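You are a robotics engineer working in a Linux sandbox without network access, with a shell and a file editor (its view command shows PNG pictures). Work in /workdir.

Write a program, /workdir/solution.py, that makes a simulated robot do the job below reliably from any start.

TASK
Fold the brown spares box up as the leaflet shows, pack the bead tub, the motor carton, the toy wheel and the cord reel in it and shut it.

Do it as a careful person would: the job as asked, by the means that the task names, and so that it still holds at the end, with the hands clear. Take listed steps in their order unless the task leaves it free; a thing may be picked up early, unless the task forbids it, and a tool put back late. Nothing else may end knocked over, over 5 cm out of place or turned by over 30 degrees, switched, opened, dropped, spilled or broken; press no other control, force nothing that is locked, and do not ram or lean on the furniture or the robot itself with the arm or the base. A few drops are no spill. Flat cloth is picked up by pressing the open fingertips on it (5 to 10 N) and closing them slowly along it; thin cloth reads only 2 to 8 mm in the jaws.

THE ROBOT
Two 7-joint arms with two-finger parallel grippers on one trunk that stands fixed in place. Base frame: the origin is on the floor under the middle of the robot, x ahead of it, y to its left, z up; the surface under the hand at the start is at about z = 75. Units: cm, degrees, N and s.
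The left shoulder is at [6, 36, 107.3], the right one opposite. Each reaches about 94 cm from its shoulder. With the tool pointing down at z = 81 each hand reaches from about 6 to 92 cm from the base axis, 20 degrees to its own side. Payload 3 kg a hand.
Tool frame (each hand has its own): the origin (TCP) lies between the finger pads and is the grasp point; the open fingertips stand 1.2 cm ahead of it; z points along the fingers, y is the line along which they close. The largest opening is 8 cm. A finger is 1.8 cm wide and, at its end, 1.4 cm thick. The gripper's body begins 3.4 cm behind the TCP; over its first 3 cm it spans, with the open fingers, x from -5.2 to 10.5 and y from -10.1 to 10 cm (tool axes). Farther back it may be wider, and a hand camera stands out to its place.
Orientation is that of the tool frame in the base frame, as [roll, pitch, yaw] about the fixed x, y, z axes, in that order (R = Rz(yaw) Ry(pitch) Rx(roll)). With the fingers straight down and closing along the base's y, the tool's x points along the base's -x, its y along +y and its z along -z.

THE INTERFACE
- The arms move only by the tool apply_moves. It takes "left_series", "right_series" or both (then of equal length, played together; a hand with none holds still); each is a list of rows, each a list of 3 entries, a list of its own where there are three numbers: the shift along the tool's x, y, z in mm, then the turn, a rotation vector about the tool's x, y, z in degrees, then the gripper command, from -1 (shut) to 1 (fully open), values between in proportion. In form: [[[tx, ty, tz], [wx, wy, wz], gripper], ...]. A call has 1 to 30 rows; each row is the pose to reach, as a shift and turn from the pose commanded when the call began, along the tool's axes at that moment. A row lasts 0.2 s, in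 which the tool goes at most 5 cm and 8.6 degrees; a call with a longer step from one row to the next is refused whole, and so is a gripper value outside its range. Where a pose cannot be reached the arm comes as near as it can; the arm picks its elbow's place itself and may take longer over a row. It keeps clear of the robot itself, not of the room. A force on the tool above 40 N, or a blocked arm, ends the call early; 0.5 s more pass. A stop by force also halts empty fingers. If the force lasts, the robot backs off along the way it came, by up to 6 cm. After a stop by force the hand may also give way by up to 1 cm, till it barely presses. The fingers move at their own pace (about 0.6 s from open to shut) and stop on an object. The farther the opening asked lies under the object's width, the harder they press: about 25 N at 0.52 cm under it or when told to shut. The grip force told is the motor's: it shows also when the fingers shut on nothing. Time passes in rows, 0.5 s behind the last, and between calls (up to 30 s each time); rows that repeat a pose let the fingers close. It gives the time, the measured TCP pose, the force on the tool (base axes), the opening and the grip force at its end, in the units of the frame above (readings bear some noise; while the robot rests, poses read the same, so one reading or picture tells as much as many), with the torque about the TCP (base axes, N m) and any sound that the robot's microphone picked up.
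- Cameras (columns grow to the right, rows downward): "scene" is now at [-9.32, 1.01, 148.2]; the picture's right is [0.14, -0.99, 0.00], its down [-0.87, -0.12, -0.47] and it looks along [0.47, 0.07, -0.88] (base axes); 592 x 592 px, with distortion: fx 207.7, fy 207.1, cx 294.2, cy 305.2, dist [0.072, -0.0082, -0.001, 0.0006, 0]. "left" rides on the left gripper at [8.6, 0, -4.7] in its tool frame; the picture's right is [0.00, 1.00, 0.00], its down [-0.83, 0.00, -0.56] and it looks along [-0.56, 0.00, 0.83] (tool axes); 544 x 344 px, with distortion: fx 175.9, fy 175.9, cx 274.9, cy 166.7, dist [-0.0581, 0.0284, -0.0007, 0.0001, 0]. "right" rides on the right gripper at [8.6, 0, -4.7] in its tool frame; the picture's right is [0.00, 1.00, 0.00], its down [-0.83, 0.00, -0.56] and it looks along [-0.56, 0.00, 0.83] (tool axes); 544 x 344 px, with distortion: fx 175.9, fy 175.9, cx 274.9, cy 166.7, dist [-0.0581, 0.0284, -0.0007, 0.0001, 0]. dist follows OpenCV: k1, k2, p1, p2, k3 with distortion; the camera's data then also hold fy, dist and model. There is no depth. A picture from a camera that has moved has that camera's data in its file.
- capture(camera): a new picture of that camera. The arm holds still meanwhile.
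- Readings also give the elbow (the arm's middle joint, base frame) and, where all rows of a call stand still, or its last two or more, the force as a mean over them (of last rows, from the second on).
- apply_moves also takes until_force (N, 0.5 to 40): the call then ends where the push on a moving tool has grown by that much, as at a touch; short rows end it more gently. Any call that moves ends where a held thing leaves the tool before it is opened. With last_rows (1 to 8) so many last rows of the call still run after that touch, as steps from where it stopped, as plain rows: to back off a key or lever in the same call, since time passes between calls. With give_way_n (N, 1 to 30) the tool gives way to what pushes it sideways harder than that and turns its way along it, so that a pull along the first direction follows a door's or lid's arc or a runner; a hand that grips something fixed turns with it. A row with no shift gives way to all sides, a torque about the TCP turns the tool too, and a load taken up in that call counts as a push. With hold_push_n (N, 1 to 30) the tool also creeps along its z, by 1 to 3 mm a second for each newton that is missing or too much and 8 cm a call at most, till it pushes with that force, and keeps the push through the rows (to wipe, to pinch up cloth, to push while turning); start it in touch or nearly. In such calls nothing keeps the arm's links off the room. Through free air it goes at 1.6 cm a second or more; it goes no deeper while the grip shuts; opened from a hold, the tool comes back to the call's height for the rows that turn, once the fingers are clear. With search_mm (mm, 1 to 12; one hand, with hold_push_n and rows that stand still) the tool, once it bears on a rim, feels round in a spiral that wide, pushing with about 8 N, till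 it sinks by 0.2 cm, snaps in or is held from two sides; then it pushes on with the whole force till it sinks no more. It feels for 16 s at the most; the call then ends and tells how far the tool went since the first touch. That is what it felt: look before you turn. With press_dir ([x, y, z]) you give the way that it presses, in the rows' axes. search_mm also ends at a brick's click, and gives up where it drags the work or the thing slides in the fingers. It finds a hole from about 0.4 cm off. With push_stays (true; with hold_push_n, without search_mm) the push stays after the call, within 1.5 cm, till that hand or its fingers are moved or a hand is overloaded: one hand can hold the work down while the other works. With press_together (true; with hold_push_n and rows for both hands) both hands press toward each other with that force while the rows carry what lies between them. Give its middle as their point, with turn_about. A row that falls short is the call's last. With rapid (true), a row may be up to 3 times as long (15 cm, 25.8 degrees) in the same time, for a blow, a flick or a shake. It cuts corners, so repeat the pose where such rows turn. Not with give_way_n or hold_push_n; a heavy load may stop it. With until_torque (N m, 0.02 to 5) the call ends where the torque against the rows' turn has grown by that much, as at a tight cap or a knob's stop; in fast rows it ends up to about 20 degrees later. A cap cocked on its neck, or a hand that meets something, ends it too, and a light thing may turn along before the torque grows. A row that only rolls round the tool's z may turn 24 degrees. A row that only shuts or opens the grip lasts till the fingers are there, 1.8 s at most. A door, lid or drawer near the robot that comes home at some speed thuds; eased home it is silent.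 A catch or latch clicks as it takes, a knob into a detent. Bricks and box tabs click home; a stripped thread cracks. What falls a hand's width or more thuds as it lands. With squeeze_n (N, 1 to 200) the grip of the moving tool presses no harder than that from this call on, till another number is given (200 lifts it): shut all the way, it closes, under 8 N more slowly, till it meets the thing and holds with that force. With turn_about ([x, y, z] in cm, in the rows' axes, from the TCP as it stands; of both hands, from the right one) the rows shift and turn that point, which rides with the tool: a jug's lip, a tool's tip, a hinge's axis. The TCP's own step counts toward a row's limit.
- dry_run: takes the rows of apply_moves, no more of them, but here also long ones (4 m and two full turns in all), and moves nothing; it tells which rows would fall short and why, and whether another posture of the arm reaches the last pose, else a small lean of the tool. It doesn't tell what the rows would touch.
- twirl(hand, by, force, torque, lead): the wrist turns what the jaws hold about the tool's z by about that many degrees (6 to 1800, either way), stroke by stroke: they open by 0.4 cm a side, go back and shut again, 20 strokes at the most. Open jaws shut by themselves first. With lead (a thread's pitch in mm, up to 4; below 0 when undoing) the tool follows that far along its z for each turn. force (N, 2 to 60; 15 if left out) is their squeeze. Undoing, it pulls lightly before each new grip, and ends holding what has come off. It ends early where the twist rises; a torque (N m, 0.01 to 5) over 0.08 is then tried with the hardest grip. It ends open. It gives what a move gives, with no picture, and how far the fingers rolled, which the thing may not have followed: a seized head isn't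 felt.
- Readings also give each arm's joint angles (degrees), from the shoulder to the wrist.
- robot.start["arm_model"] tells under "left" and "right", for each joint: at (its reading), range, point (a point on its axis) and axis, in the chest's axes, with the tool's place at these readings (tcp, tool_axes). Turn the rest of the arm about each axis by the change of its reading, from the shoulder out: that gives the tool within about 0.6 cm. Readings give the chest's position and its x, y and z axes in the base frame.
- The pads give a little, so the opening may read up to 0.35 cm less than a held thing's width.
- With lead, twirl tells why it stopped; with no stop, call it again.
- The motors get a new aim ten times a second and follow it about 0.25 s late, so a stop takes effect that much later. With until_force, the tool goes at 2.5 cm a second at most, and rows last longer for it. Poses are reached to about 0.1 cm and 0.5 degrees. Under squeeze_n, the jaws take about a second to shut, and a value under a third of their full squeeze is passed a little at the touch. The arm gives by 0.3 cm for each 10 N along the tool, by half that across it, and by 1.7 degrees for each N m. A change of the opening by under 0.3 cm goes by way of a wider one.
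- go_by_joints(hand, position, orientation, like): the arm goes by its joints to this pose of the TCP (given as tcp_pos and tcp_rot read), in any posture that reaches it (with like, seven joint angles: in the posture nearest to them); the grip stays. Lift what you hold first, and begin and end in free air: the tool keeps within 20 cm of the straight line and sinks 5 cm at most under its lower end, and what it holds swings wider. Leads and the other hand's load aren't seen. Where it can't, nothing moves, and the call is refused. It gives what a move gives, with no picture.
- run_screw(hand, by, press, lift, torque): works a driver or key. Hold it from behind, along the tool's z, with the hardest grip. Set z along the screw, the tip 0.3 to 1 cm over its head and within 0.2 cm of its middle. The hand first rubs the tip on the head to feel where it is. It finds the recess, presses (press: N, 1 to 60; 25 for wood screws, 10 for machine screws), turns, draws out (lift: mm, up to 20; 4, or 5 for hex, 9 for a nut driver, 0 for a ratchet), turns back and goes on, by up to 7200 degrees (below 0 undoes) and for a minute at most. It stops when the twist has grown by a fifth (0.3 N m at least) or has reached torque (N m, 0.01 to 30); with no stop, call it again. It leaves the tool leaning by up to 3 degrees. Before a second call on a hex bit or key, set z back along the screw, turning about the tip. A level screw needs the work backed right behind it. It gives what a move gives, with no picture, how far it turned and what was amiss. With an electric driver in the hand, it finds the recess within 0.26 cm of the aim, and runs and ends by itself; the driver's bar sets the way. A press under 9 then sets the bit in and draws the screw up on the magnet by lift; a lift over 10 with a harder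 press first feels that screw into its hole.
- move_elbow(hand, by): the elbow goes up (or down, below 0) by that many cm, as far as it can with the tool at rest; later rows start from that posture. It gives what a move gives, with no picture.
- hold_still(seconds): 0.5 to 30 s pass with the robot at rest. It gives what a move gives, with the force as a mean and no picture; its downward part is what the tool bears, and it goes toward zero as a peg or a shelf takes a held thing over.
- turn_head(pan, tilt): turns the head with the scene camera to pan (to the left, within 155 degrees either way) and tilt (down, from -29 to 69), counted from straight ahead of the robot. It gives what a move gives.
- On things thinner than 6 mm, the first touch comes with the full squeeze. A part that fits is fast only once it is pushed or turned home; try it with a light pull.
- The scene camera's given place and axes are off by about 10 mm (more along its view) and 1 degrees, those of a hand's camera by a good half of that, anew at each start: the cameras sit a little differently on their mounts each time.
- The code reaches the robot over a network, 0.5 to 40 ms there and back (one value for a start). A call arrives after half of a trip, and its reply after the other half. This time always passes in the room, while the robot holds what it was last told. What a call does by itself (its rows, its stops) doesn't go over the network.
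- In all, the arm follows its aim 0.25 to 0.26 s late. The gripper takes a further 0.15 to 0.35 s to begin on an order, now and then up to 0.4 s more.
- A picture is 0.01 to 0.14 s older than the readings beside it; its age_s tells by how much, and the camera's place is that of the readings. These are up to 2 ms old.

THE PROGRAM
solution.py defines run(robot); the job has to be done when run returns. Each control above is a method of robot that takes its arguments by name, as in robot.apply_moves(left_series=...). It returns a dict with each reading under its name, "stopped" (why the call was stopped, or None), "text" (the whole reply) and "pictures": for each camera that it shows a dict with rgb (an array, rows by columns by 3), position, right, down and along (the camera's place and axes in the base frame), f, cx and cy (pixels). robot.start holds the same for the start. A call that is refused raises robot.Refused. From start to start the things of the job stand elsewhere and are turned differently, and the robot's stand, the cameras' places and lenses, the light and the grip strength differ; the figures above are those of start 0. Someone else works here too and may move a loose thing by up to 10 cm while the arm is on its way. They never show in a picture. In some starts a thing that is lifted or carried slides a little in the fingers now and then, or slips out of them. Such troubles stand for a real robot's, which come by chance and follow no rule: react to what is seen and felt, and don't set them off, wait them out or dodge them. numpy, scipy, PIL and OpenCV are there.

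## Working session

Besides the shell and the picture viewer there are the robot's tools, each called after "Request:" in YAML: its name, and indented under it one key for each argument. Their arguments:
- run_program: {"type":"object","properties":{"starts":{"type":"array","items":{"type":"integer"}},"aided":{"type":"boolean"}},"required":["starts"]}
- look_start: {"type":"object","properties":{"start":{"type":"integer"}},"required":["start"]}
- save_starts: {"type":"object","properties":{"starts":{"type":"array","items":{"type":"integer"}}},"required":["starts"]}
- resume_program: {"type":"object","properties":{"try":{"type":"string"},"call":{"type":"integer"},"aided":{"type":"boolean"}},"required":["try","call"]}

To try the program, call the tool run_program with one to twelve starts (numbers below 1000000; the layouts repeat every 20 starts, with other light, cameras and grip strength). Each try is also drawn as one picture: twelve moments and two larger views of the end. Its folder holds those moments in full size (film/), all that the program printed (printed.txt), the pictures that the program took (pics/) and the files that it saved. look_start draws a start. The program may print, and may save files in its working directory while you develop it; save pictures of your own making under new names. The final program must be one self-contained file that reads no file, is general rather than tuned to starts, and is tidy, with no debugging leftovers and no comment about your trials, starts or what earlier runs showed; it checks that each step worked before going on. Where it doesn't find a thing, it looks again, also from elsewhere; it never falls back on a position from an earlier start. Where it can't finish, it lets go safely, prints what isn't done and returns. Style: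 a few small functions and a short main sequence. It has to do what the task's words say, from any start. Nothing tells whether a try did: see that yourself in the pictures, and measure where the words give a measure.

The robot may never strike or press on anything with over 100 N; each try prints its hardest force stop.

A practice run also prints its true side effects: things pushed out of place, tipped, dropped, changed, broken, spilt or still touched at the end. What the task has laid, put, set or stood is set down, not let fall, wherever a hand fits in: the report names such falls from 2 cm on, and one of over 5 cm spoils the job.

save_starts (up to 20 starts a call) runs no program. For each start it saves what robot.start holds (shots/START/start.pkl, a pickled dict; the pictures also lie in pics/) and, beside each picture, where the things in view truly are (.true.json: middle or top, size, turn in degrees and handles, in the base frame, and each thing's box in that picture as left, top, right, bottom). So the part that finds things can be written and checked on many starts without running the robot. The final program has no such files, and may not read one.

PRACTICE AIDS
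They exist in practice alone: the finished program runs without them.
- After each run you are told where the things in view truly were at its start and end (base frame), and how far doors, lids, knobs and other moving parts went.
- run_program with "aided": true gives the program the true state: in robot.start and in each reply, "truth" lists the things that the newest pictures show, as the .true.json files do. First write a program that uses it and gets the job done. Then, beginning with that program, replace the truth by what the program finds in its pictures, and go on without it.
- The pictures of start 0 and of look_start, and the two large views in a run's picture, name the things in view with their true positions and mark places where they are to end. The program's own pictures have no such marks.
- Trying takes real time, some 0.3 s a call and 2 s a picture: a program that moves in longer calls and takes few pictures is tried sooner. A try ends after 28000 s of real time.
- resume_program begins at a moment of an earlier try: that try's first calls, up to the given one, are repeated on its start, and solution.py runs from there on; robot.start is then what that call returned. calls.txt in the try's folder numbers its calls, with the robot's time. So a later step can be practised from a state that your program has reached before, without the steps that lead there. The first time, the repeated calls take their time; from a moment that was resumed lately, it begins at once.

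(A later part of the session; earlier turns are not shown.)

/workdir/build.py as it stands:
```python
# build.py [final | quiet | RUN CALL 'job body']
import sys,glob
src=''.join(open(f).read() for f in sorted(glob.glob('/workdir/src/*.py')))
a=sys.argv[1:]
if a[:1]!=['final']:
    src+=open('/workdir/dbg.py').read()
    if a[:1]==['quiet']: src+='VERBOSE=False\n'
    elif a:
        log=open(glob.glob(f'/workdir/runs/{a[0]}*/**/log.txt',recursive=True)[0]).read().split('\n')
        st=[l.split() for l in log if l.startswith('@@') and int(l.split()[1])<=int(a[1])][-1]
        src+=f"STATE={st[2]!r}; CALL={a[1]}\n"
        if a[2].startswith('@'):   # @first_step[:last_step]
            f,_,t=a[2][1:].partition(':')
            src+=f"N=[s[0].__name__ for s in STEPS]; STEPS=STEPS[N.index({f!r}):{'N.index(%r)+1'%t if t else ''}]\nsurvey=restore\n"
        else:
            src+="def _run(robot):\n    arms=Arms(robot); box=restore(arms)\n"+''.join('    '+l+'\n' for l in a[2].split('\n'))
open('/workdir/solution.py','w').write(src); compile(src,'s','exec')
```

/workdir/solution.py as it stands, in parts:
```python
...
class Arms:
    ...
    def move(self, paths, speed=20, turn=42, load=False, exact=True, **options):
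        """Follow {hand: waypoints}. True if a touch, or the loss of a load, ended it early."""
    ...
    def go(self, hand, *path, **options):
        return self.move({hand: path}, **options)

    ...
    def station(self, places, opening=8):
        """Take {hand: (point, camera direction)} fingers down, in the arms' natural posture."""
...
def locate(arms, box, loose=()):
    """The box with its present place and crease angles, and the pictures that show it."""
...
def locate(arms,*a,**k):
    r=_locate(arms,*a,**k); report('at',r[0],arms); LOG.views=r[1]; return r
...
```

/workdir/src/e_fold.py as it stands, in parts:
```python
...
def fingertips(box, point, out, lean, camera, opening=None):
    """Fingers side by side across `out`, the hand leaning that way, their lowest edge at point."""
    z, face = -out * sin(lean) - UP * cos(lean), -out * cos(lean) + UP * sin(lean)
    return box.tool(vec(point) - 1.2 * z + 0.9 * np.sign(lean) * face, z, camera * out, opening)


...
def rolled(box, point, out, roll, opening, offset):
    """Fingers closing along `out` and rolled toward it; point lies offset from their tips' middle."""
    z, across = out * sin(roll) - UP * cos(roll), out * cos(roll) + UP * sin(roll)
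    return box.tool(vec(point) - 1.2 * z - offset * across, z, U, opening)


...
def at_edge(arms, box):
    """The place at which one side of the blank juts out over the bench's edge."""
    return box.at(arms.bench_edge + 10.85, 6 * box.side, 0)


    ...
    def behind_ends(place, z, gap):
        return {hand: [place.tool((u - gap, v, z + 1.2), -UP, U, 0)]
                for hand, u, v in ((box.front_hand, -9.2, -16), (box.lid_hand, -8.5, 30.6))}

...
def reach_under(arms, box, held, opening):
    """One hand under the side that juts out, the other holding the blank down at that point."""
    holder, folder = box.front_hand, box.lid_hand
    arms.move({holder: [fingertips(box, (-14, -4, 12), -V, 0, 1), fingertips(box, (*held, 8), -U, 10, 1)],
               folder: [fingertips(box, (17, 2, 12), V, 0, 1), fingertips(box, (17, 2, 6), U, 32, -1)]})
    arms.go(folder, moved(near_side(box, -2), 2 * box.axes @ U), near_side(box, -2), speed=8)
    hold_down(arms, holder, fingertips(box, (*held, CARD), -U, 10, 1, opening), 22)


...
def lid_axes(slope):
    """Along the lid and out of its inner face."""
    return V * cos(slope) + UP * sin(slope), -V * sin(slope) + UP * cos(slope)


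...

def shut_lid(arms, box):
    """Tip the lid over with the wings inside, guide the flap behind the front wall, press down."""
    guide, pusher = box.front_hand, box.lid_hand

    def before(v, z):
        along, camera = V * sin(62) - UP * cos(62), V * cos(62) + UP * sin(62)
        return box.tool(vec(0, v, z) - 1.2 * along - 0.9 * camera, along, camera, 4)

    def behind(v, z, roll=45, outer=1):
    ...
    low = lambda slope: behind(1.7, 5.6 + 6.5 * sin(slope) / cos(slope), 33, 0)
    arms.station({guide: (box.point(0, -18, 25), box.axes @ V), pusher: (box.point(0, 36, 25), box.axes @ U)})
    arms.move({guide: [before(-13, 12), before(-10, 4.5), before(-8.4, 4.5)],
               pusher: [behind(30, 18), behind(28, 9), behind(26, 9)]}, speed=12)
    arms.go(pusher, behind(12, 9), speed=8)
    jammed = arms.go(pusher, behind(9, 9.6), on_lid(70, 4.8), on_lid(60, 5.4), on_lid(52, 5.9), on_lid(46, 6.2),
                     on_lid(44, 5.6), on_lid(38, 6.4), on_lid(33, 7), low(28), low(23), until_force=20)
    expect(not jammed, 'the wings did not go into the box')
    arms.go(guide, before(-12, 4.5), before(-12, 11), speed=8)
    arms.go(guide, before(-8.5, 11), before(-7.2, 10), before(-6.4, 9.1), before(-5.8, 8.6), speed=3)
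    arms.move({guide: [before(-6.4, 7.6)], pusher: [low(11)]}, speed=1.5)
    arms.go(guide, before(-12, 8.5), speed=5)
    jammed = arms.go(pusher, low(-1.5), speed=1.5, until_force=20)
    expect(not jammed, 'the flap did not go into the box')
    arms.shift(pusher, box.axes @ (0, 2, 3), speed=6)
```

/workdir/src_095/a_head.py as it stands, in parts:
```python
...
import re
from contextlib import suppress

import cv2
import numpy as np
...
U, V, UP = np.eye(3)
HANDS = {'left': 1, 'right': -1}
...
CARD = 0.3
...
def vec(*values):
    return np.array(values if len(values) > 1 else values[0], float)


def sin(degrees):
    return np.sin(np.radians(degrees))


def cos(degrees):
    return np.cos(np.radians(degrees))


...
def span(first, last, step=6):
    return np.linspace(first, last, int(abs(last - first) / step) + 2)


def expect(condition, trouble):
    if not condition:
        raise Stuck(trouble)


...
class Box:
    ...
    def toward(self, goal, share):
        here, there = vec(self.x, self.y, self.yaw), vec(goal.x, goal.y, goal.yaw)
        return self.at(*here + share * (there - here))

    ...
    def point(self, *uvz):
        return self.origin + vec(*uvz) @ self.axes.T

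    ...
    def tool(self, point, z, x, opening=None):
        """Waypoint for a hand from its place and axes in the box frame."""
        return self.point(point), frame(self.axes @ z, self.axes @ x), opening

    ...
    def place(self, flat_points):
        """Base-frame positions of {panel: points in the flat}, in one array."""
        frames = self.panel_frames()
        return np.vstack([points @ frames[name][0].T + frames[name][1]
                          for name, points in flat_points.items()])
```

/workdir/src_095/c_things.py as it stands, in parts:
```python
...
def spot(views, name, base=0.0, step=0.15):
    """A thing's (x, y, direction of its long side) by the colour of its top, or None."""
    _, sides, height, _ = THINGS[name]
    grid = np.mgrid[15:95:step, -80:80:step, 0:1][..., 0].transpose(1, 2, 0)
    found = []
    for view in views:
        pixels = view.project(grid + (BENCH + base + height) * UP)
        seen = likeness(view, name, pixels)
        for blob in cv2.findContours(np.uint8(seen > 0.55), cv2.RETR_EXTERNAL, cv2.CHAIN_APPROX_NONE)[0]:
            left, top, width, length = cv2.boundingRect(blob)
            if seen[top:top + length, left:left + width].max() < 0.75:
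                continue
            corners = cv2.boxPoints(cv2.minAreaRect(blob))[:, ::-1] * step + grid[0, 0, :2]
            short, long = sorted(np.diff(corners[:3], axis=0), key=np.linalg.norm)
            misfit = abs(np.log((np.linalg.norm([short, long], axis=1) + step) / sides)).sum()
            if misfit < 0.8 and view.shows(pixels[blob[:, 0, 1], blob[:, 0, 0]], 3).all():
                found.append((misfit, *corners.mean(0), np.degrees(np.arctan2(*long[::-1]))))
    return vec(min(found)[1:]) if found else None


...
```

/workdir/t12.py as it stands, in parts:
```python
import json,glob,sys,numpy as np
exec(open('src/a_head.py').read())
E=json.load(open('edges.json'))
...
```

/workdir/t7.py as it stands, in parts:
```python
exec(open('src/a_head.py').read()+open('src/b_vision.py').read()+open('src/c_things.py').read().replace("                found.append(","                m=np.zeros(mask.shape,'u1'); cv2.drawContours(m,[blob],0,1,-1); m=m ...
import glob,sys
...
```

Request:
run_program:
  starts: [158,140,159,151,154,142]
  aided: true

```text
start 158: the program ran to its end; ended at 824 s after 486 calls; force stops 0; side effects: none; picture: runs/096_start158/film.png
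truly, at the start (base frame, cm): brown spares box middle [62.2, 15.9, 75.1], turned 132.0 degrees; bead tub middle [64.9, 44.4, 76.3], turned 0.0 degrees; brown spares box inside top [62.0, 15.8, 75.3], turned 132.0 degrees; motor carton middle [55.4, 48.5, 76.3], turned -93.0 degrees; toy wheel middle [60.1, -25.3, 76.0], turned -37.0 degrees; cord reel middle [51.5, -35.2, 76.3], turned -20.0 degrees; brown spares box left lid wing middle [53.0, -6.1, 75.1], turned to 0.0 degrees (shut 90.0, open 0.0); brown spares box left back ear middle [61.7, 0.3, 75.1], turned to 0.0 degrees (shut 90.0, open 0.0); brown spares box right side middle [54.6, 24.3, 75.1], turned to 0.0 degrees (shut 90.0, open 0.0); brown spares box right front ear middle [62.6, 31.5, 75.1], turned to -0.0 degrees (shut 90.0, open 0.0); brown spares box left side middle [69.7, 7.5, 75.1], turned to -0.0 degrees (shut 90.0, open 0.0); brown spares box lid middle [46.4, 1.8, 75.1], turned to -0.0 degrees (shut 90.0, open 0.0); brown spares box right back ear middle [46.6, 17.1, 75.1], turned to 0.0 degrees (shut 90.0, open 0.0); brown spares box back wall middle [54.1, 8.6, 75.1], turned to -0.0 degrees (shut 90.0, open 0.0); brown spares box lid flap middle [39.1, -4.8, 75.1], turned to -0.0 degrees (shut 90.0, open 0.0); brown spares box front wall middle [70.2, 23.1, 75.1], turned to -0.0 degrees (shut 90.0, open 0.0)
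truly, at the end (base frame, cm): brown spares box middle [60.3, -0.1, 75.1], turned -180.0 degrees; brown spares box wall top middle [60.3, 7.7, 80.5], turned to 77.5 degrees (shut 90.0, open 0.0); brown spares box inner wall middle [60.3, 7.4, 78.0], turned to 101.6 degrees (shut 90.0, open 0.0); brown spares box front wall middle [60.3, 8.1, 77.8], turned to 89.6 degrees (shut 90.0, open 0.0); brown spares box lid flap middle [60.3, 6.9, 78.0], turned to 86.6 degrees (shut 90.0, open 0.0); brown spares box lid middle [60.3, -0.8, 80.3], turned to 93.2 degrees (shut 90.0, open 0.0); brown spares box right lid wing middle [52.4, -0.5, 78.3], turned to 98.7 degrees (shut 90.0, open 0.0); brown spares box right side middle [51.7, -0.1, 77.8], turned to 89.9 degrees (shut 90.0, open 0.0); brown spares box left side middle [69.0, -0.1, 77.8], turned to 89.4 degrees (shut 90.0, open 0.0); brown spares box back wall middle [60.3, -8.4, 77.8], turned to 87.7 degrees (shut 90.0, open 0.0); brown spares box right back ear middle [54.6, -8.0, 77.8], turned to 89.5 degrees (shut 90.0, open 0.0); leaflet middle [95.5, 7.4, 88.3], turned -104.0 degrees
truly, parts that move: brown spares box left lid wing turns from 90 (shut) to 0 (open) degrees: 0 at the start, 0 to 172 on the way, 98.4 at the end; brown spares box left back ear turns from 90 (shut) to 0 (open) degrees: 0 at the start, -10.9 to 151.4 on the way, 89.8 at the end; brown spares box right side turns from 90 (shut) to 0 (open) degrees: 0 at the start, -0.7 to 143.6 on the way, 89.9 at the end; brown spares box right front ear turns from 90 (shut) to 0 (open) degrees: -0 at the start, -20.6 to 149.1 on the way, 89.6 at the end; brown spares box left side turns from 90 (shut) to 0 (open) degrees: -0 at the start, -0.1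 to 141.3 on the way, 89.4 at the end; brown spares box lid turns from 90 (shut) to 0 (open) degrees: -0 at the start, -1.2 to 93.2 on the way, 93.2 at the end; brown spares box right back ear turns from 90 (shut) to 0 (open) degrees: 0 at the start, -20.6 to 150.2 on the way, 89.5 at the end; brown spares box back wall turns from 90 (shut) to 0 (open) degrees: -0 at the start, -0.3 to 90.5 on the way, 87.7 at the end

start 140: the program ran to its end; ended at 843 s after 498 calls; force stops 0; side effects: none; picture: runs/096_start140/film.png
truly, at the start (base frame, cm): brown spares box middle [47.1, 7.1, 75.1], turned -147.0 degrees; bead tub middle [51.7, 43.5, 76.3], turned 126.0 degrees; brown spares box inside top [47.2, 6.9, 75.3], turned -147.0 degrees; motor carton middle [50.9, 32.9, 76.3], turned -175.0 degrees; toy wheel middle [58.0, -34.1, 76.0], turned 43.0 degrees; cord reel middle [36.0, -24.1, 76.3], turned 169.0 degrees; brown spares box lid flap middle [63.9, -19.0, 75.1], turned to 0.0 degrees (shut 90.0, open 0.0); brown spares box left front ear middle [50.8, 22.3, 75.1], turned to -0.0 degrees (shut 90.0, open 0.0); brown spares box front wall middle [41.2, 16.2, 75.1], turned to -0.0 degrees (shut 90.0, open 0.0); brown spares box wall top middle [39.6, 18.7, 75.1], turned to -0.0 degrees (shut 90.0, open 0.0); brown spares box lid middle [58.5, -10.7, 75.1], turned to 0.0 degrees (shut 90.0, open 0.0); brown spares box inner wall middle [38.0, 21.2, 75.1], turned to -0.0 degrees (shut 90.0, open 0.0); brown spares box left lid wing middle [67.3, -5.4, 75.1], turned to 0.0 degrees (shut 90.0, open 0.0); brown spares box left side middle [56.6, 13.2, 75.1], turned to -0.0 degrees (shut 90.0, open 0.0); leaflet middle [84.8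, -2.7, 88.3], turned -92.0 degrees; brown spares box right lid wing middle [50.1, -16.5, 75.1], turned to 0.0 degrees (shut 90.0, open 0.0)
truly, at the end (base frame, cm): brown spares box middle [45.1, -0.1, 75.1], turned 180.0 degrees; brown spares box wall top middle [45.1, 7.7, 80.5], turned to 78.9 degrees (shut 90.0, open 0.0); brown spares box lid flap middle [45.1, 6.9, 78.1], turned to 86.9 degrees (shut 90.0, open 0.0); brown spares box inner wall middle [45.1, 7.3, 78.0], turned to 100.2 degrees (shut 90.0, open 0.0); brown spares box front wall middle [45.1, 8.1, 77.8], turned to 89.6 degrees (shut 90.0, open 0.0); brown spares box right front ear middle [39.4, 7.7, 77.8], turned to 89.6 degrees (shut 90.0, open 0.0); brown spares box lid middle [45.1, -0.8, 80.4], turned to 92.9 degrees (shut 90.0, open 0.0); brown spares box right lid wing middle [37.2, -0.5, 78.3], turned to 98.5 degrees (shut 90.0, open 0.0); brown spares box right side middle [36.4, -0.1, 77.8], turned to 89.4 degrees (shut 90.0, open 0.0); brown spares box back wall middle [45.1, -8.4, 77.8], turned to 87.7 degrees (shut 90.0, open 0.0); brown spares box left side middle [53.8, -0.2, 77.8], turned to 89.4 degrees (shut 90.0, open 0.0); brown spares box right back ear middle [39.3, -7.9, 77.8], turned to 89.5 degrees (shut 90.0, open 0.0)
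truly, parts that move: brown spares box lid flap turns from 90 (shut) to 0 (open) degrees: 0 at the start, 0 to 110.4 on the way, 86.9 at the end; brown spares box left front ear turns from 90 (shut) to 0 (open) degrees: -0 at the start, -12.2 to 149.9 on the way, 89.6 at the end; brown spares box front wall turns from 90 (shut) to 0 (open) degrees: -0 at the start, -1.8 to 90.5 on the way, 89.6 at the end; brown spares box wall top turns from 90 (shut) to 0 (open) degrees: -0 at the start, -0.2 to 80.3 on the way, 78.9 at the end; brown spares box lid turns from 90 (shut) to 0 (open) degrees: 0 at the start, -1.2 to 92.9 on the way, 92.9 at the end; brown spares box inner wall turns from 90 (shut) to 0 (open) degrees: -0 at the start, -1.1 to 125.7 on the way, 100.2 at the end; brown spares box left lid wing turns from 90 (shut) to 0 (open) degrees: 0 at the start, 0 to 172 on the way, 98.1 at the end; brown spares box left side turns from 90 (shut) to 0 (open) degrees: -0 at the start, -0.1 to 142 on the way, 89.4 at the end

start 159: the program ran to its end; ended at 829 s after 497 calls; force stops 0; side effects: none; picture: runs/096_start159/film.png
truly, at the start (base frame, cm): brown spares box middle [43.0, 5.1, 75.1], turned 178.0 degrees; bead tub middle [36.4, 36.9, 76.3], turned -175.0 degrees; brown spares box inside top [43.0, 4.9, 75.3], turned 178.0 degrees; motor carton middle [49.3, 29.7, 76.3], turned 25.0 degrees; toy wheel middle [61.4, -30.0, 76.0], turned -68.0 degrees; cord reel middle [35.8, -35.2, 76.3], turned -31.0 degrees; brown spares box inner wall middle [43.4, 21.8, 75.1], turned to -0.0 degrees (shut 90.0, open 0.0); brown spares box wall top middle [43.3, 18.9, 75.1], turned to -0.0 degrees (shut 90.0, open 0.0); brown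 spares box left lid wing middle [52.6, -16.7, 75.1], turned to 0.0 degrees (shut 90.0, open 0.0); brown spares box front wall middle [43.3, 15.9, 75.1], turned to -0.0 degrees (shut 90.0, open 0.0); brown spares box left front ear middle [54.6, 15.5, 75.1], turned to -0.0 degrees (shut 90.0, open 0.0); brown spares box lid middle [42.4, -16.1, 75.1], turned to 0.0 degrees (shut 90.0, open 0.0); brown spares box left back ear middle [54.0, -6.0, 75.1], turned to 0.0 degrees (shut 90.0, open 0.0); brown spares box back wall middle [42.7, -5.8, 75.1], turned to -0.0 degrees (shut 90.0, open 0.0); brown spares box lid flap middle [42.1, -25.9, 75.1], turned to 0.0 degrees (shut 90.0, open 0.0); brown spares box right front ear middle [32.0, 16.1, 75.1], turned to -0.0 degrees (shut 90.0, open 0.0)
truly, at the end (base frame, cm): brown spares box middle [40.0, -0.4, 75.1], turned 180.0 degrees; brown spares box wall top middle [40.0, 7.5, 80.5], turned to 77.8 degrees (shut 90.0, open 0.0); brown spares box inner wall middle [40.0, 7.1, 78.0], turned to 101.2 degrees (shut 90.0, open 0.0); brown spares box front wall middle [40.0, 7.8, 77.8], turned to 89.6 degrees (shut 90.0, open 0.0); brown spares box lid flap middle [40.0, 6.7, 78.0], turned to 86.5 degrees (shut 90.0, open 0.0); brown spares box right front ear middle [34.3, 7.5, 77.8], turned to 89.6 degrees (shut 90.0, open 0.0); brown spares box lid middle [40.0, -1.1, 80.3], turned to 93.3 degrees (shut 90.0, open 0.0); brown spares box right side middle [31.3, -0.3, 77.8], turned to 89.8 degrees (shut 90.0, open 0.0); brown spares box back wall middle [40.0, -8.6, 77.8], turned to 87.7 degrees (shut 90.0, open 0.0); brown spares box left side middle [48.7, -0.4, 77.8], turned to 89.4 degrees (shut 90.0, open 0.0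); brown spares box right back ear middle [34.2, -8.2, 77.8], turned to 89.5 degrees (shut 90.0, open 0.0); leaflet middle [73.6, 10.3, 88.3], turned -100.0 degrees
truly, parts that move: brown spares box inner wall turns from 90 (shut) to 0 (open) degrees: -0 at the start, -0 to 125.2 on the way, 101.2 at the end; brown spares box wall top turns from 90 (shut) to 0 (open) degrees: -0 at the start, -0.2 to 80.2 on the way, 77.8 at the end; brown spares box left lid wing turns from 90 (shut) to 0 (open) degrees: 0 at the start, 0 to 172 on the way, 98.6 at the end; brown spares box front wall turns from 90 (shut) to 0 (open) degrees: -0 at the start, -1.8 to 90.5 on the way, 89.6 at the end; brown spares box left front ear turns from 90 (shut) to 0 (open) degrees: -0 at the start, -13.5 to 149.5 on the way, 89.6 at the end; brown spares box lid turns from 90 (shut) to 0 (open) degrees: 0 at the start, -1.1 to 93.3 on the way, 93.3 at the end; brown spares box left back ear turns from 90 (shut) to 0 (open) degrees: 0 at the start, -13.7 to 150.4 on the way, 89.8 at the end; brown spares box back wall turns from 90 (shut) to 0 (open) degrees: -0 at the start, -1 to 90.5 on the way, 87.7 at the end

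start 151: the program ran to its end; ended at 831 s after 485 calls; force stops 0; side effects: none; picture: runs/096_start151/film.png
truly, at the start (base frame, cm): brown spares box middle [55.9, -7.4, 75.1], turned -18.0 degrees; bead tub middle [55.6, 40.2, 76.3], turned 173.0 degrees; brown spares box inside top [55.9, -7.2, 75.3], turned -18.0 degrees; motor carton middle [46.1, 26.1, 76.3], turned 65.0 degrees; toy wheel middle [49.9, -43.4, 76.0], turned -94.0 degrees; cord reel middle [39.4, -24.0, 76.3], turned 57.0 degrees; brown spares box inner wall middle [50.6, -23.3, 75.1], turned to -0.0 degrees (shut 90.0, open 0.0); brown spares box wall top middle [51.6, -20.5, 75.1], turned to -0.0 degrees (shut 90.0, open 0.0); brown spares box left lid wing middle [52.9, 16.2, 75.1], turned to 0.0 degrees (shut 90.0, open 0.0); brown spares box right front ear middle [63.2, -21.1, 75.1], turned to -0.0 degrees (shut 90.0, open 0.0); brown spares box front wall middle [52.5, -17.7, 75.1], turned to -0.0 degrees (shut 90.0, open 0.0); brown spares box lid flap middle [65.6, 22.0, 75.1], turned to 0.0 degrees (shut 90.0, open 0.0); brown spares box lid middle [62.5, 12.7, 75.1], turned to 0.0 degrees (shut 90.0, open 0.0); brown spares box right side middle [66.6, -10.9, 75.1], turned to -0.0 degrees (shut 90.0, open 0.0); brown spares box left front ear middle [41.8, -14.1, 75.1], turned to -0.0 degrees (shut 90.0, open 0.0); brown spares box left back ear middle [48.5, 6.4, 75.1], turned to 0.0 degrees (shut 90.0, open 0.0)
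truly, at the end (base frame, cm): brown spares box middle [50.3, 0.0, 75.1], turned 0.0 degrees; brown spares box wall top middle [50.3, -7.8, 80.5], turned to 77.6 degrees (shut 90.0, open 0.0); brown spares box lid flap middle [50.3, -7.0, 78.1], turned to 87.0 degrees (shut 90.0, open 0.0); brown spares box inner wall middle [50.3, -7.4, 78.0], turned to 101.5 degrees (shut 90.0, open 0.0); brown spares box front wall middle [50.3, -8.2, 77.8], turned to 89.6 degrees (shut 90.0, open 0.0); brown spares box left front ear middle [44.5, -7.8, 77.8], turned to 89.6 degrees (shut 90.0, open 0.0); brown spares box lid middle [50.3, 0.7, 80.4], turned to 92.8 degrees (shut 90.0, open 0.0); brown spares box left lid wing middle [42.4, 0.4, 78.4], turned to 98.3 degrees (shut 90.0, open 0.0); brown spares box left side middle [41.6, 0.0, 77.8], turned to 89.4 degrees (shut 90.0, open 0.0); brown spares box right side middle [58.9, 0.0, 77.8], turned to 89.4 degrees (shut 90.0, open 0.0); brown spares box back wall middle [50.3, 8.3, 77.8], turned to 87.7 degrees (shut 90.0, open 0.0); brown spares box left back ear middle [44.5, 7.9, 77.8], turned to 89.5 degrees (shut 90.0, open 0.0); leaflet middle [86.2, -13.7, 88.3], turned -93.0 degrees
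truly, parts that move: brown spares box inner wall turns from 90 (shut) to 0 (open) degrees: -0 at the start, -0 to 125.3 on the way, 101.5 at the end; brown spares box wall top turns from 90 (shut) to 0 (open) degrees: -0 at the start, -0.3 to 79.6 on the way, 77.6 at the end; brown spares box left lid wing turns from 90 (shut) to 0 (open) degrees: 0 at the start, 0 to 172 on the way, 98.3 at the end; brown spares box right front ear turns from 90 (shut) to 0 (open) degrees: -0 at the start, -10.4 to 149.5 on the way, 89.6 at the end; brown spares box front wall turns from 90 (shut) to 0 (open) degrees: -0 at the start, -0 to 90.5 on the way, 89.6 at the end; brown spares box lid flap turns from 90 (shut) to 0 (open) degrees: 0 at the start, 0 to 106.8 on the way, 87 at the end; brown spares box lid turns from 90 (shut) to 0 (open) degrees: 0 at the start, -1.1 to 92.8 on the way, 92.8 at the end; brown spares box right side turns from 90 (shut) to 0 (open) degrees: -0 at the start, -0 to 141.2 on the way, 89.4 at the end

start 154: the program ran to its end; ended at 832 s after 488 calls; force stops 0; side effects: none; picture: runs/096_start154/film.png
truly, at the start (base frame, cm): brown spares box middle [53.2, 8.8, 75.1], turned 134.0 degrees; bead tub middle [43.8, 41.7, 76.3], turned 68.0 degrees; brown spares box inside top [53.0, 8.7, 75.3], turned 134.0 degrees; motor carton middle [52.9, 38.1, 76.3], turned 40.0 degrees; toy wheel middle [41.3, -27.1, 76.0], turned -117.0 degrees; cord reel middle [63.8, -29.6, 76.3], turned 22.0 degrees; brown spares box left lid wing middle [44.8, -13.5, 75.1], turned to 0.0 degrees (shut 90.0, open 0.0); brown spares box left back ear middle [53.2, -6.8, 75.1], turned to 0.0 degrees (shut 90.0, open 0.0); brown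 spares box right front ear middle [53.1, 24.4, 75.1], turned to -0.0 degrees (shut 90.0, open 0.0); brown spares box right side middle [45.3, 16.9, 75.1], turned to 0.0 degrees (shut 90.0, open 0.0); brown spares box lid middle [37.9, -5.8, 75.1], turned to -0.0 degrees (shut 90.0, open 0.0); brown spares box back wall middle [45.4, 1.3, 75.1], turned to -0.0 degrees (shut 90.0, open 0.0); brown spares box left side middle [61.0, 0.6, 75.1], turned to -0.0 degrees (shut 90.0, open 0.0); brown spares box right back ear middle [37.6, 9.5, 75.1], turned to 0.0 degrees (shut 90.0, open 0.0); brown spares box lid flap middle [30.8, -12.7, 75.1], turned to -0.0 degrees (shut 90.0, open 0.0); brown spares box front wall middle [61.0, 16.3, 75.1], turned to -0.0 degrees (shut 90.0, open 0.0)
truly, at the end (base frame, cm): brown spares box middle [50.2, -0.2, 75.1], turned 180.0 degrees; brown spares box wall top middle [50.2, 7.6, 80.5], turned to 77.2 degrees (shut 90.0, open 0.0); brown spares box lid flap middle [50.2, 6.8, 78.1], turned to 86.9 degrees (shut 90.0, open 0.0); brown spares box inner wall middle [50.2, 7.3, 78.0], turned to 101.8 degrees (shut 90.0, open 0.0); brown spares box front wall middle [50.2, 8.0, 77.8], turned to 89.6 degrees (shut 90.0, open 0.0); brown spares box right front ear middle [44.5, 7.7, 77.8], turned to 89.6 degrees (shut 90.0, open 0.0); brown spares box lid middle [50.1, -0.9, 80.4], turned to 92.9 degrees (shut 90.0, open 0.0); brown spares box right side middle [41.5, -0.2, 77.8], turned to 89.8 degrees (shut 90.0, open 0.0); brown spares box back wall middle [50.1, -8.5, 77.8], turned to 87.7 degrees (shut 90.0, open 0.0); brown spares box left side middle [58.8, -0.2, 77.8], turned to 89.4 degrees (shut 90.0, open 0.0); brown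 spares box right back ear middle [44.4, -8.0, 77.8], turned to 89.5 degrees (shut 90.0, open 0.0)
truly, parts that move: brown spares box left lid wing turns from 90 (shut) to 0 (open) degrees: 0 at the start, 0 to 172 on the way, 98.7 at the end; brown spares box left back ear turns from 90 (shut) to 0 (open) degrees: 0 at the start, -10.9 to 150.8 on the way, 89.8 at the end; brown spares box right front ear turns from 90 (shut) to 0 (open) degrees: -0 at the start, -27.4 to 150.1 on the way, 89.6 at the end; brown spares box right side turns from 90 (shut) to 0 (open) degrees: 0 at the start, -0.6 to 146 on the way, 89.8 at the end; brown spares box lid turns from 90 (shut) to 0 (open) degrees: -0 at the start, -1.2 to 92.9 on the way, 92.9 at the end; brown spares box back wall turns from 90 (shut) to 0 (open) degrees: -0 at the start, -0.6 to 90.5 on the way, 87.7 at the end; brown spares box left side turns from 90 (shut) to 0 (open) degrees: -0 at the start, -0.1 to 141.3 on the way, 89.4 at the end; brown spares box right back ear turns from 90 (shut) to 0 (open) degrees: 0 at the start, -27.3 to 149.5 on the way, 89.5 at the end

start 142: the program ran to its end; ended at 827 s after 486 calls; force stops 0; side effects: none; picture: runs/096_start142/film.png
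truly, at the start (base frame, cm): brown spares box middle [46.9, 4.8, 75.1], turned -170.0 degrees; bead tub middle [47.3, 42.4, 76.3], turned 158.0 degrees; brown spares box inside top [47.0, 4.7, 75.3], turned -170.0 degrees; motor carton middle [33.0, 35.8, 76.3], turned 28.0 degrees; toy wheel middle [36.8, -35.5, 76.0], turned -29.0 degrees; cord reel middle [55.2, -36.4, 76.3], turned -41.0 degrees; brown spares box lid flap middle [52.2, -25.7, 75.1], turned to 0.0 degrees (shut 90.0, open 0.0); brown spares box left lid wing middle [60.7, -14.6, 75.1], turned to 0.0 degrees (shut 90.0, open 0.0); brown spares box lid middle [50.5, -16.0, 75.1], turned to 0.0 degrees (shut 90.0, open 0.0); brown spares box inner wall middle [44.1, 21.4, 75.1], turned to -0.0 degrees (shut 90.0, open 0.0); brown spares box wall top middle [44.6, 18.5, 75.1], turned to -0.0 degrees (shut 90.0, open 0.0); brown spares box front wall middle [45.1, 15.5, 75.1], turned to -0.0 degrees (shut 90.0, open 0.0); brown spares box left front ear middle [56.2, 17.4, 75.1], turned to -0.0 degrees (shut 90.0, open 0.0); brown spares box left back ear middle [59.9, -3.8, 75.1], turned to 0.0 degrees (shut 90.0, open 0.0); brown spares box right lid wing middle [40.5, -18.1, 75.1], turned to 0.0 degrees (shut 90.0, open 0.0); brown spares box right front ear middle [34.0, 13.5, 75.1], turned to -0.0 degrees (shut 90.0, open 0.0)
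truly, at the end (base frame, cm): brown spares box middle [40.3, -0.1, 75.1], turned -180.0 degrees; brown spares box wall top middle [40.3, 7.8, 80.5], turned to 78.0 degrees (shut 90.0, open 0.0); brown spares box inner wall middle [40.3, 7.4, 78.0], turned to 101.1 degrees (shut 90.0, open 0.0); brown spares box front wall middle [40.3, 8.1, 77.8], turned to 89.6 degrees (shut 90.0, open 0.0); brown spares box lid flap middle [40.3, 6.9, 77.8], turned to 86.0 degrees (shut 90.0, open 0.0); brown spares box right front ear middle [34.6, 7.8, 77.8], turned to 89.6 degrees (shut 90.0, open 0.0); brown spares box lid middle [40.3, -0.8, 80.2], turned to 93.8 degrees (shut 90.0, open 0.0); brown spares box right lid wing middle [32.4, -0.5, 78.2], turned to 98.5 degrees (shut 90.0, open 0.0); brown spares box right side middle [31.6, -0.1, 77.8], turned to 89.7 degrees (shut 90.0, open 0.0); brown spares box back wall middle [40.3, -8.3, 77.8], turned to 87.8 degrees (shut 90.0, open 0.0); brown spares box left side middle [49.0, -0.1, 77.8], turned to 89.5 degrees (shut 90.0, open 0.0); brown spares box right back ear middle [34.6, -7.9, 77.8], turned to 89.5 degrees (shut 90.0, open 0.0); leaflet middle [74.2, 9.6, 88.3], turned -92.0 degrees
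truly, parts that move: brown spares box lid flap turns from 90 (shut) to 0 (open) degrees: 0 at the start, 0 to 110.4 on the way, 86 at the end; brown spares box left lid wing turns from 90 (shut) to 0 (open) degrees: 0 at the start, 0 to 172 on the way, 98.2 at the end; brown spares box lid turns from 90 (shut) to 0 (open) degrees: 0 at the start, -1.2 to 93.8 on the way, 93.8 at the end; brown spares box inner wall turns from 90 (shut) to 0 (open) degrees: -0 at the start, -0 to 123.6 on the way, 101.1 at the end; brown spares box wall top turns from 90 (shut) to 0 (open) degrees: -0 at the start, -0.2 to 79.5 on the way, 78 at the end; brown spares box front wall turns from 90 (shut) to 0 (open) degrees: -0 at the start, -0.9 to 90.5 on the way, 89.6 at the end; brown spares box left front ear turns from 90 (shut) to 0 (open) degrees: -0 at the start, -11.3 to 149.7 on the way, 89.6 at the end; brown spares box left back ear turns from 90 (shut) to 0 (open) degrees: 0 at the start, -11.5 to 150.3 on the way, 89.8 at the end
```

```bash
cd /workdir && cat > sm.sh <<'E'
#!/bin/bash
# sm.sh RUN : per start the troubles, the seat cycles and where the things last were
for r in runs/$1*; do echo "$r: $(grep -c '^!!' $r/log.txt) troubles $(grep '^!!' $r/log.txt | tr '\n' ';') seat calls $(grep -c seat_tabs $r/log.txt) heard: $(grep -o 'HEARD [^[]*' $r/log.txt | cut -c6-40| tr -d '\n' | sed 's/  */ /g')"
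 echo "   $(for t in carton wheel tub reel; do grep -o "$t=[^ ]*" $r/log.txt | tail -1; done | tr '\n' ' ') $(tail -1 $r/printed.txt | cut -c1-150)"; done
E
chmod +x sm.sh; ./sm.sh 096
```

```text
runs/096_start140: 0 troubles  seat calls 8 heard:  click, click 
   carton=[41.1,3.1,76.6],0 wheel=[48.2,3.2,76.3],0 tub=[42.1,-2.9,76.6],0 reel=[48.5,-3.0,76.6],0  
runs/096_start142: 0 troubles  seat calls 8 heard:  click, click 
   carton=[36.5,3.0,76.6],0 wheel=[43.4,3.4,76.3],0 tub=[37.1,-3.0,76.6],0 reel=[43.7,-3.2,76.6],0  
runs/096_start151: 0 troubles  seat calls 7 heard:  click, click 
   carton=[46.5,-2.8,76.6],0 wheel=[53.4,-3.2,76.3],0 tub=[47.2,3.1,76.6],0 reel=[53.7,2.8,76.6],0  
runs/096_start154: 0 troubles  seat calls 9 heard:  click, click 
   carton=[46.3,3.0,76.6],0 wheel=[53.5,3.3,76.3],0 tub=[46.9,-2.9,76.6],0 reel=[53.7,-2.8,76.6],0  
runs/096_start158: 0 troubles  seat calls 8 heard:  click, click 
   carton=[56.5,3.3,76.6],0 wheel=[63.4,3.7,76.3],0 tub=[57.5,-3.0,76.6],0 reel=[63.9,-2.7,76.6],0  
runs/096_start159: 0 troubles  seat calls 7 heard:  click, click 
   carton=[36.3,3.0,76.6],0 wheel=[43.1,3.0,76.3],0 tub=[36.9,-3.1,76.6],0 reel=[43.4,-3.2,76.6],0  
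```

View /workdir/runs/096_start140/film.png

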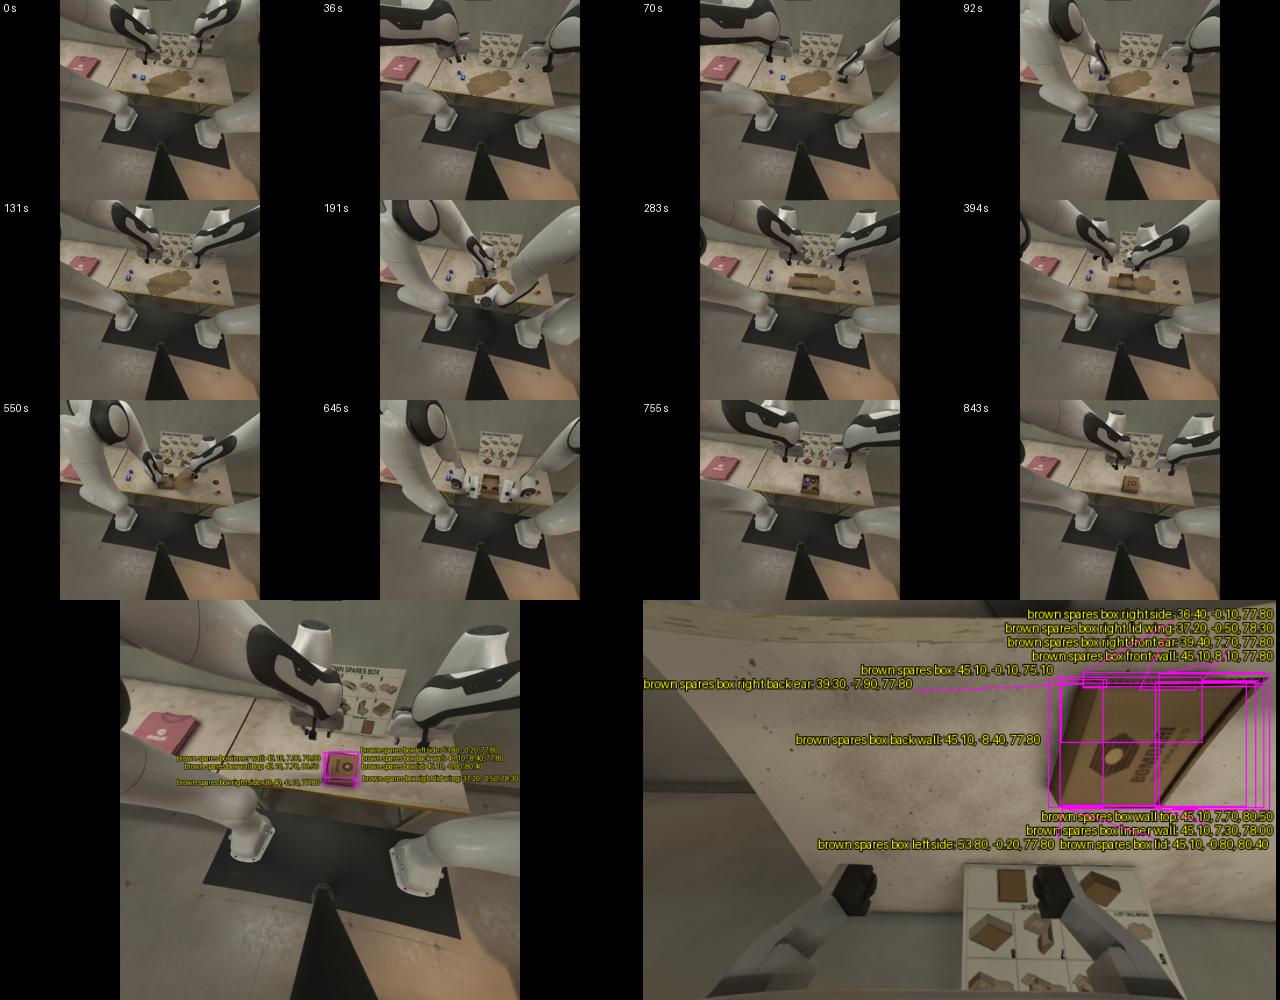

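```bash
cd /workdir && python3 build.py final && python3 - <<'E'
import ast,re,collections
src=open('solution.py').read(); tree=ast.parse(src)
print(len(src.split('\n')),'lines; long:',[(i+1,len(l)) for i,l in enumerate(src.split('\n')) if len(l)>104])
loads=collections.Counter(n.id for n in ast.walk(tree) if isinstance(n,ast.Name) and isinstance(n.ctx,ast.Load))
attrs=collections.Counter(n.attr for n in ast.walk(tree) if isinstance(n,ast.Attribute))
for n in ast.walk(tree):
    if isinstance(n,ast.FunctionDef):
        if not loads[n.name] and not attrs[n.name] and not n.name.startswith('__'): print('unused function',n.name)
        used={m.id for m in ast.walk(n) if isinstance(m,ast.Name) and isinstance(m.ctx,ast.Load)}
        made={m.id for m in ast.walk(n) if isinstance(m,ast.Name) and isinstance(m.ctx,ast.Store)}|{a.arg for a in n.args.args}
        if made-used-{'_','self'}: print(n.name,'unused',made-used-{'_','self'})
        if n.end_lineno-n.lineno>24: print('long',n.name,n.end_lineno-n.lineno)
for n in tree.body:
    if isinstance(n,ast.Assign):
        for m in ast.walk(n.targets[0]):
            if isinstance(m,ast.Name) and not loads[m.id]: print('unused global',m.id)
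print([ (i+1) for i in range(len(src.split('\n'))-3) if src.split('\n')[i:i+3]==['','','']])
print(re.findall(r'#.*',src)); print(re.findall(r'print\(.*|open\(.*|truth',src))
E
sed -n '/^def lay_at_edge/,/^def near_side/p' solution.py
```

```text
1183 lines; long: [(329, 105), (612, 106), (934, 110), (938, 112)]
long fit 30
long lay_at_edge 27
long shut_lid 30
unused function run
[302, 303]
['# ---------------------------------------------------------------- the box', '# ---------------------------------------------------------------- seeing', "# name: tint of its top (red over green, red over blue), that patch's sides, height, width in the jaws", '# ---------------------------------------------------------------- moving', '# ---------------------------------------------------------------- folding', '# ---------------------------------------------------------------- packing', '# ---------------------------------------------------------------- the job', '# Each step, the crease angles that it leaves once the card has sprung back, and their tolerance.']
["print(f'Stopped because {trouble}. Not done:', ', '.join(names))"]
def lay_at_edge(arms, box):
    """Slide the blank to the edge between the hands.

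    If it lies square, its far side may be close to the leaflet: then it is first drawn by its ends.
    """
    def behind_ends(place, z, gap):
        return {hand: [place.tool((u - gap, v, z + 1.2), -UP, U, 0)]
                for hand, u, v in ((box.front_hand, -9.2, -16), (box.lid_hand, -8.5, 30.6))}

    def between(place, z, gap):
        return {hand: [place.tool((s * (14.87 + gap), 4, z + 1.2), -UP, U, 8)]
                for hand, s in zip(HANDS, (1, -1) if box.yaw < 0 else (-1, 1))}

    goal = at_edge(arms, box)
    there = lambda: abs(box.x - goal.x) < 0.6 and abs(box.y - goal.y) < 3 and abs(box.yaw) < 3
    for hands in [behind_ends] * int(abs(box.yaw) < 20 and box.x > goal.x + 2) + [between] * 4:
        if there():
            break
        arms.move(hands(box, 14, 1.2))
        arms.move(hands(box, 1, 1.2))
        arms.move(hands(box, 0.15, 1), speed=2)
        arms.move(hands(box, 0.15, -0.06), speed=2)
        for k in span(0, 1, 0.15)[1:]:
            arms.move(hands(box.toward(goal, k), 0.15, -0.06), speed=6, turn=20)
        arms.move(hands(goal, 0.6, 1), speed=3)
        box, _ = locate(arms, goal)
    expect(there(), 'the flat box could not be slid to the edge')
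    return box


def near_side(box, angle):
```

```bash
cd /workdir && python3 - <<'E'
s=open('src/e_fold.py').read()
a=s.index('def lay_at_edge'); b=s.index('def near_side')
s=s[:a]+'''def behind_ends(box):
    """Each hand's (u, v, opening) at the far edge of the blank's two narrow ends."""
    return {box.front_hand: (-9.2, -16, 0), box.lid_hand: (-8.5, 30.6, 0)}


def beside_sides(box):
    """Each hand's (u, v, opening) with the blank's two sides between the hands."""
    return {hand: (14.87 * s * (1 if box.yaw < 0 else -1), 4, 8) for hand, s in HANDS.items()}


def slide(arms, box, goal, contacts):
    """Push the flat blank to the goal with fingertips that stand against its edges."""
    def hands(place, z, gap):
        return {hand: [place.tool((u + np.sign(u) * gap, v, z + 1.2), -UP, U, opening)]
                for hand, (u, v, opening) in contacts.items()}

    arms.move(hands(box, 14, 1.2))
    arms.move(hands(box, 1, 1.2))
    arms.move(hands(box, 0.15, 1), speed=2)
    arms.move(hands(box, 0.15, -0.06), speed=2)
    for k in span(0, 1, 0.15)[1:]:
        arms.move(hands(box.toward(goal, k), 0.15, -0.06), speed=6, turn=20)
    arms.move(hands(goal, 0.6, 1), speed=3)
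    return locate(arms, goal)[0]


def lay_at_edge(arms, box):
    """Slide the blank to the edge; by its ends if it lies square, with the leaflet close behind."""
    goal = at_edge(arms, box)
    there = lambda: abs(box.x - goal.x) < 0.6 and abs(box.y - goal.y) < 3 and abs(box.yaw) < 3
    if abs(box.yaw) < 20 and box.x > goal.x + 2:
        box = slide(arms, box, goal, behind_ends(box))
    for _ in range(4):
        if not there():
            box = slide(arms, box, goal, beside_sides(box))
    expect(there(), 'the flat box could not be slid to the edge')
    return box


'''+s[b:]
s=s.replace('''    arms.move({holder: [fingertips(box, (-14, -4, 12), -V, 0, 1), fingertips(box, (*held, 8), -U, 10, 1)],
               folder: [fingertips(box, (17, 2, 12), V, 0, 1), fingertips(box, (17, 2, 6), U, 32, -1)]})
''','''    arms.move({holder: [fingertips(box, (-14, -4, 12), -V, 0, 1),
                        fingertips(box, (*held, 8), -U, 10, 1)],
               folder: [fingertips(box, (17, 2, 12), V, 0, 1),
                        fingertips(box, (17, 2, 6), U, 32, -1)]})
''')
a=s.index('def shut_lid')
s=s[:a]+'''def before_flap(box, v, z):
    """Nearly level fingers that point at the flap, with their lower edge at (v, z)."""
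    along, camera = V * sin(62) - UP * cos(62), V * cos(62) + UP * sin(62)
    return box.tool(vec(0, v, z) - 1.2 * along - 0.9 * camera, along, camera, 4)


def behind_lid(box, v, z, roll=45, outer=1):
    """The leading fingertip's outer (or inner) edge at (v, z)."""
    return rolled(box, (0, v, z), V, -roll, 8, -4 - 1.4 * outer)


def on_lid(box, slope, reach):
    """The fingertip that far along the outside of the lid, which is still open by that slope."""
    along, outward = lid_axes(180 - slope)
    _, v, z = vec(0, 8.17, 5.45) + reach * along - outward * CARD / 2
    return behind_lid(box, v, z, np.clip(slope, 33, 45), slope > 45)


def shut_lid(arms, box):
    """Tip the lid over with the wings inside, guide the flap behind the front wall, press down."""
    guide, pusher = box.front_hand, box.lid_hand
    before, behind = partial(before_flap, box), partial(behind_lid, box)
    low = lambda slope: behind(1.7, 5.6 + 6.5 * sin(slope) / cos(slope), 33, 0)
    tipping = [on_lid(box, slope, reach) for slope, reach in (
        (70, 4.8), (60, 5.4), (52, 5.9), (46, 6.2), (44, 5.6), (38, 6.4), (33, 7))]
    arms.station({guide: (box.point(0, -18, 25), box.axes @ V),
                  pusher: (box.point(0, 36, 25), box.axes @ U)})
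    arms.move({guide: [before(-13, 12), before(-10, 4.5), before(-8.4, 4.5)],
               pusher: [behind(30, 18), behind(28, 9), behind(26, 9)]}, speed=12)
    arms.go(pusher, behind(12, 9), speed=8)
    jammed = arms.go(pusher, behind(9, 9.6), *tipping, low(28), low(23), until_force=20)
    expect(not jammed, 'the wings did not go into the box')
'''+s[s.index("    arms.go(guide, before(-12, 4.5), before(-12, 11), speed=8)"):]
open('src/e_fold.py','w').write(s)
h=open('src/a_head.py').read()
h=h.replace("from contextlib import suppress\n","from contextlib import suppress\nfrom functools import partial\n")
open('src/a_head.py','w').write(h)
c=open('src/c_things.py').read()
c=c.lstrip('\n')
c=c.replace('''        for blob in cv2.findContours(np.uint8(seen > 0.55), cv2.RETR_EXTERNAL, cv2.CHAIN_APPROX_NONE)[0]:
''','''        blobs, _ = cv2.findContours(np.uint8(seen > 0.55), cv2.RETR_EXTERNAL, cv2.CHAIN_APPROX_NONE)
        for blob in blobs:
''')
open('src/c_things.py','w').write(c)
E
python3 build.py final && python3 - <<'E'
import numpy as np
src=open('/workdir/solution.py').read()
L=src.split('\n'); print(len(L),[(i+1,len(l)) for i,l in enumerate(L) if len(l)>104],[(i+1) for i in range(len(L)-3) if L[i:i+3]==['','','']])
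# the refactored steps give the same waypoints as before
import glob
old={}; new={}
exec(''.join(open(f).read() for f in sorted(glob.glob('/workdir/src_095/*.py'))),old); exec(src,new)
class Rec:
    bench_edge=35
    def __init__(s): s.log=[]
    def __getattr__(s,n): return lambda *a,**k: s.log.append((n,a,k))
def flat(x):
    if isinstance(x,dict): return [z for k in x for z in [str(k)]+flat(x[k])]
    if isinstance(x,(list,tuple,np.ndarray)): return [z for y in x for z in flat(y)]
    return [round(float(x),6)+0.0 if isinstance(x,(int,float,np.number)) else x]
for args in ((55,8,10,1),(55,8,-40,1),(55,-8,35,-1),(46,-12,-5,-1)):
    for f in ('shut_lid','start_far_crease'):
        out=[]
        for m in (old,new):
            r=Rec(); r.force=lambda h:[0,0,9]; m['locate']=lambda arms,box:(box,None); m[f](r,m['Box'](*args)); out.append(flat(r.log))
        print(f,out[0]==out[1],len(out[0]),end='; ')
E
sed -n 292,310p solution.py
```

```text
1202 [] []
shut_lid True 409; start_far_crease True 958; shut_lid True 409; start_far_crease True 958; shut_lid True 409; start_far_crease True 958; shut_lid True 409; start_far_crease True 958;     votes = []
    for view in views:
        now, before = (silhouette(view, b, 1) for b in (box, box.folded({name: former})))
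        votes.extend(((view.brown > 0.5) == now)[now != before])
    return abs(box.folds[name] - former) < 25 or len(votes) < 30 or np.mean(votes) > 0.6


def find_blank(views, side):
    """The flat blank, anywhere on the bench before the robot, supposing its lid to that side."""
    rough = search(views, Box(56, 0, 0, side), 27, 3, np.arange(-90, 91, 10))
    return search(views, rough, 3, 1, np.arange(-8, 9, 4))


# name: tint of its top (red over green, red over blue), that patch's sides, height, width in the jaws
THINGS = {
    'bead tub': ((0.18, -0.7), (4.6, 4.6), 2.6, 4.6),
    'motor carton': ((-0.48, -1.0), (4.0, 5.6), 2.6, 4.0),
    'toy wheel': ((0.2, 1.4), (2.6, 2.8), 2.0, 5.4),
    'cord reel': ((0.8, 0.84), (3.8, 3.8), 2.6, 3.8)}
```

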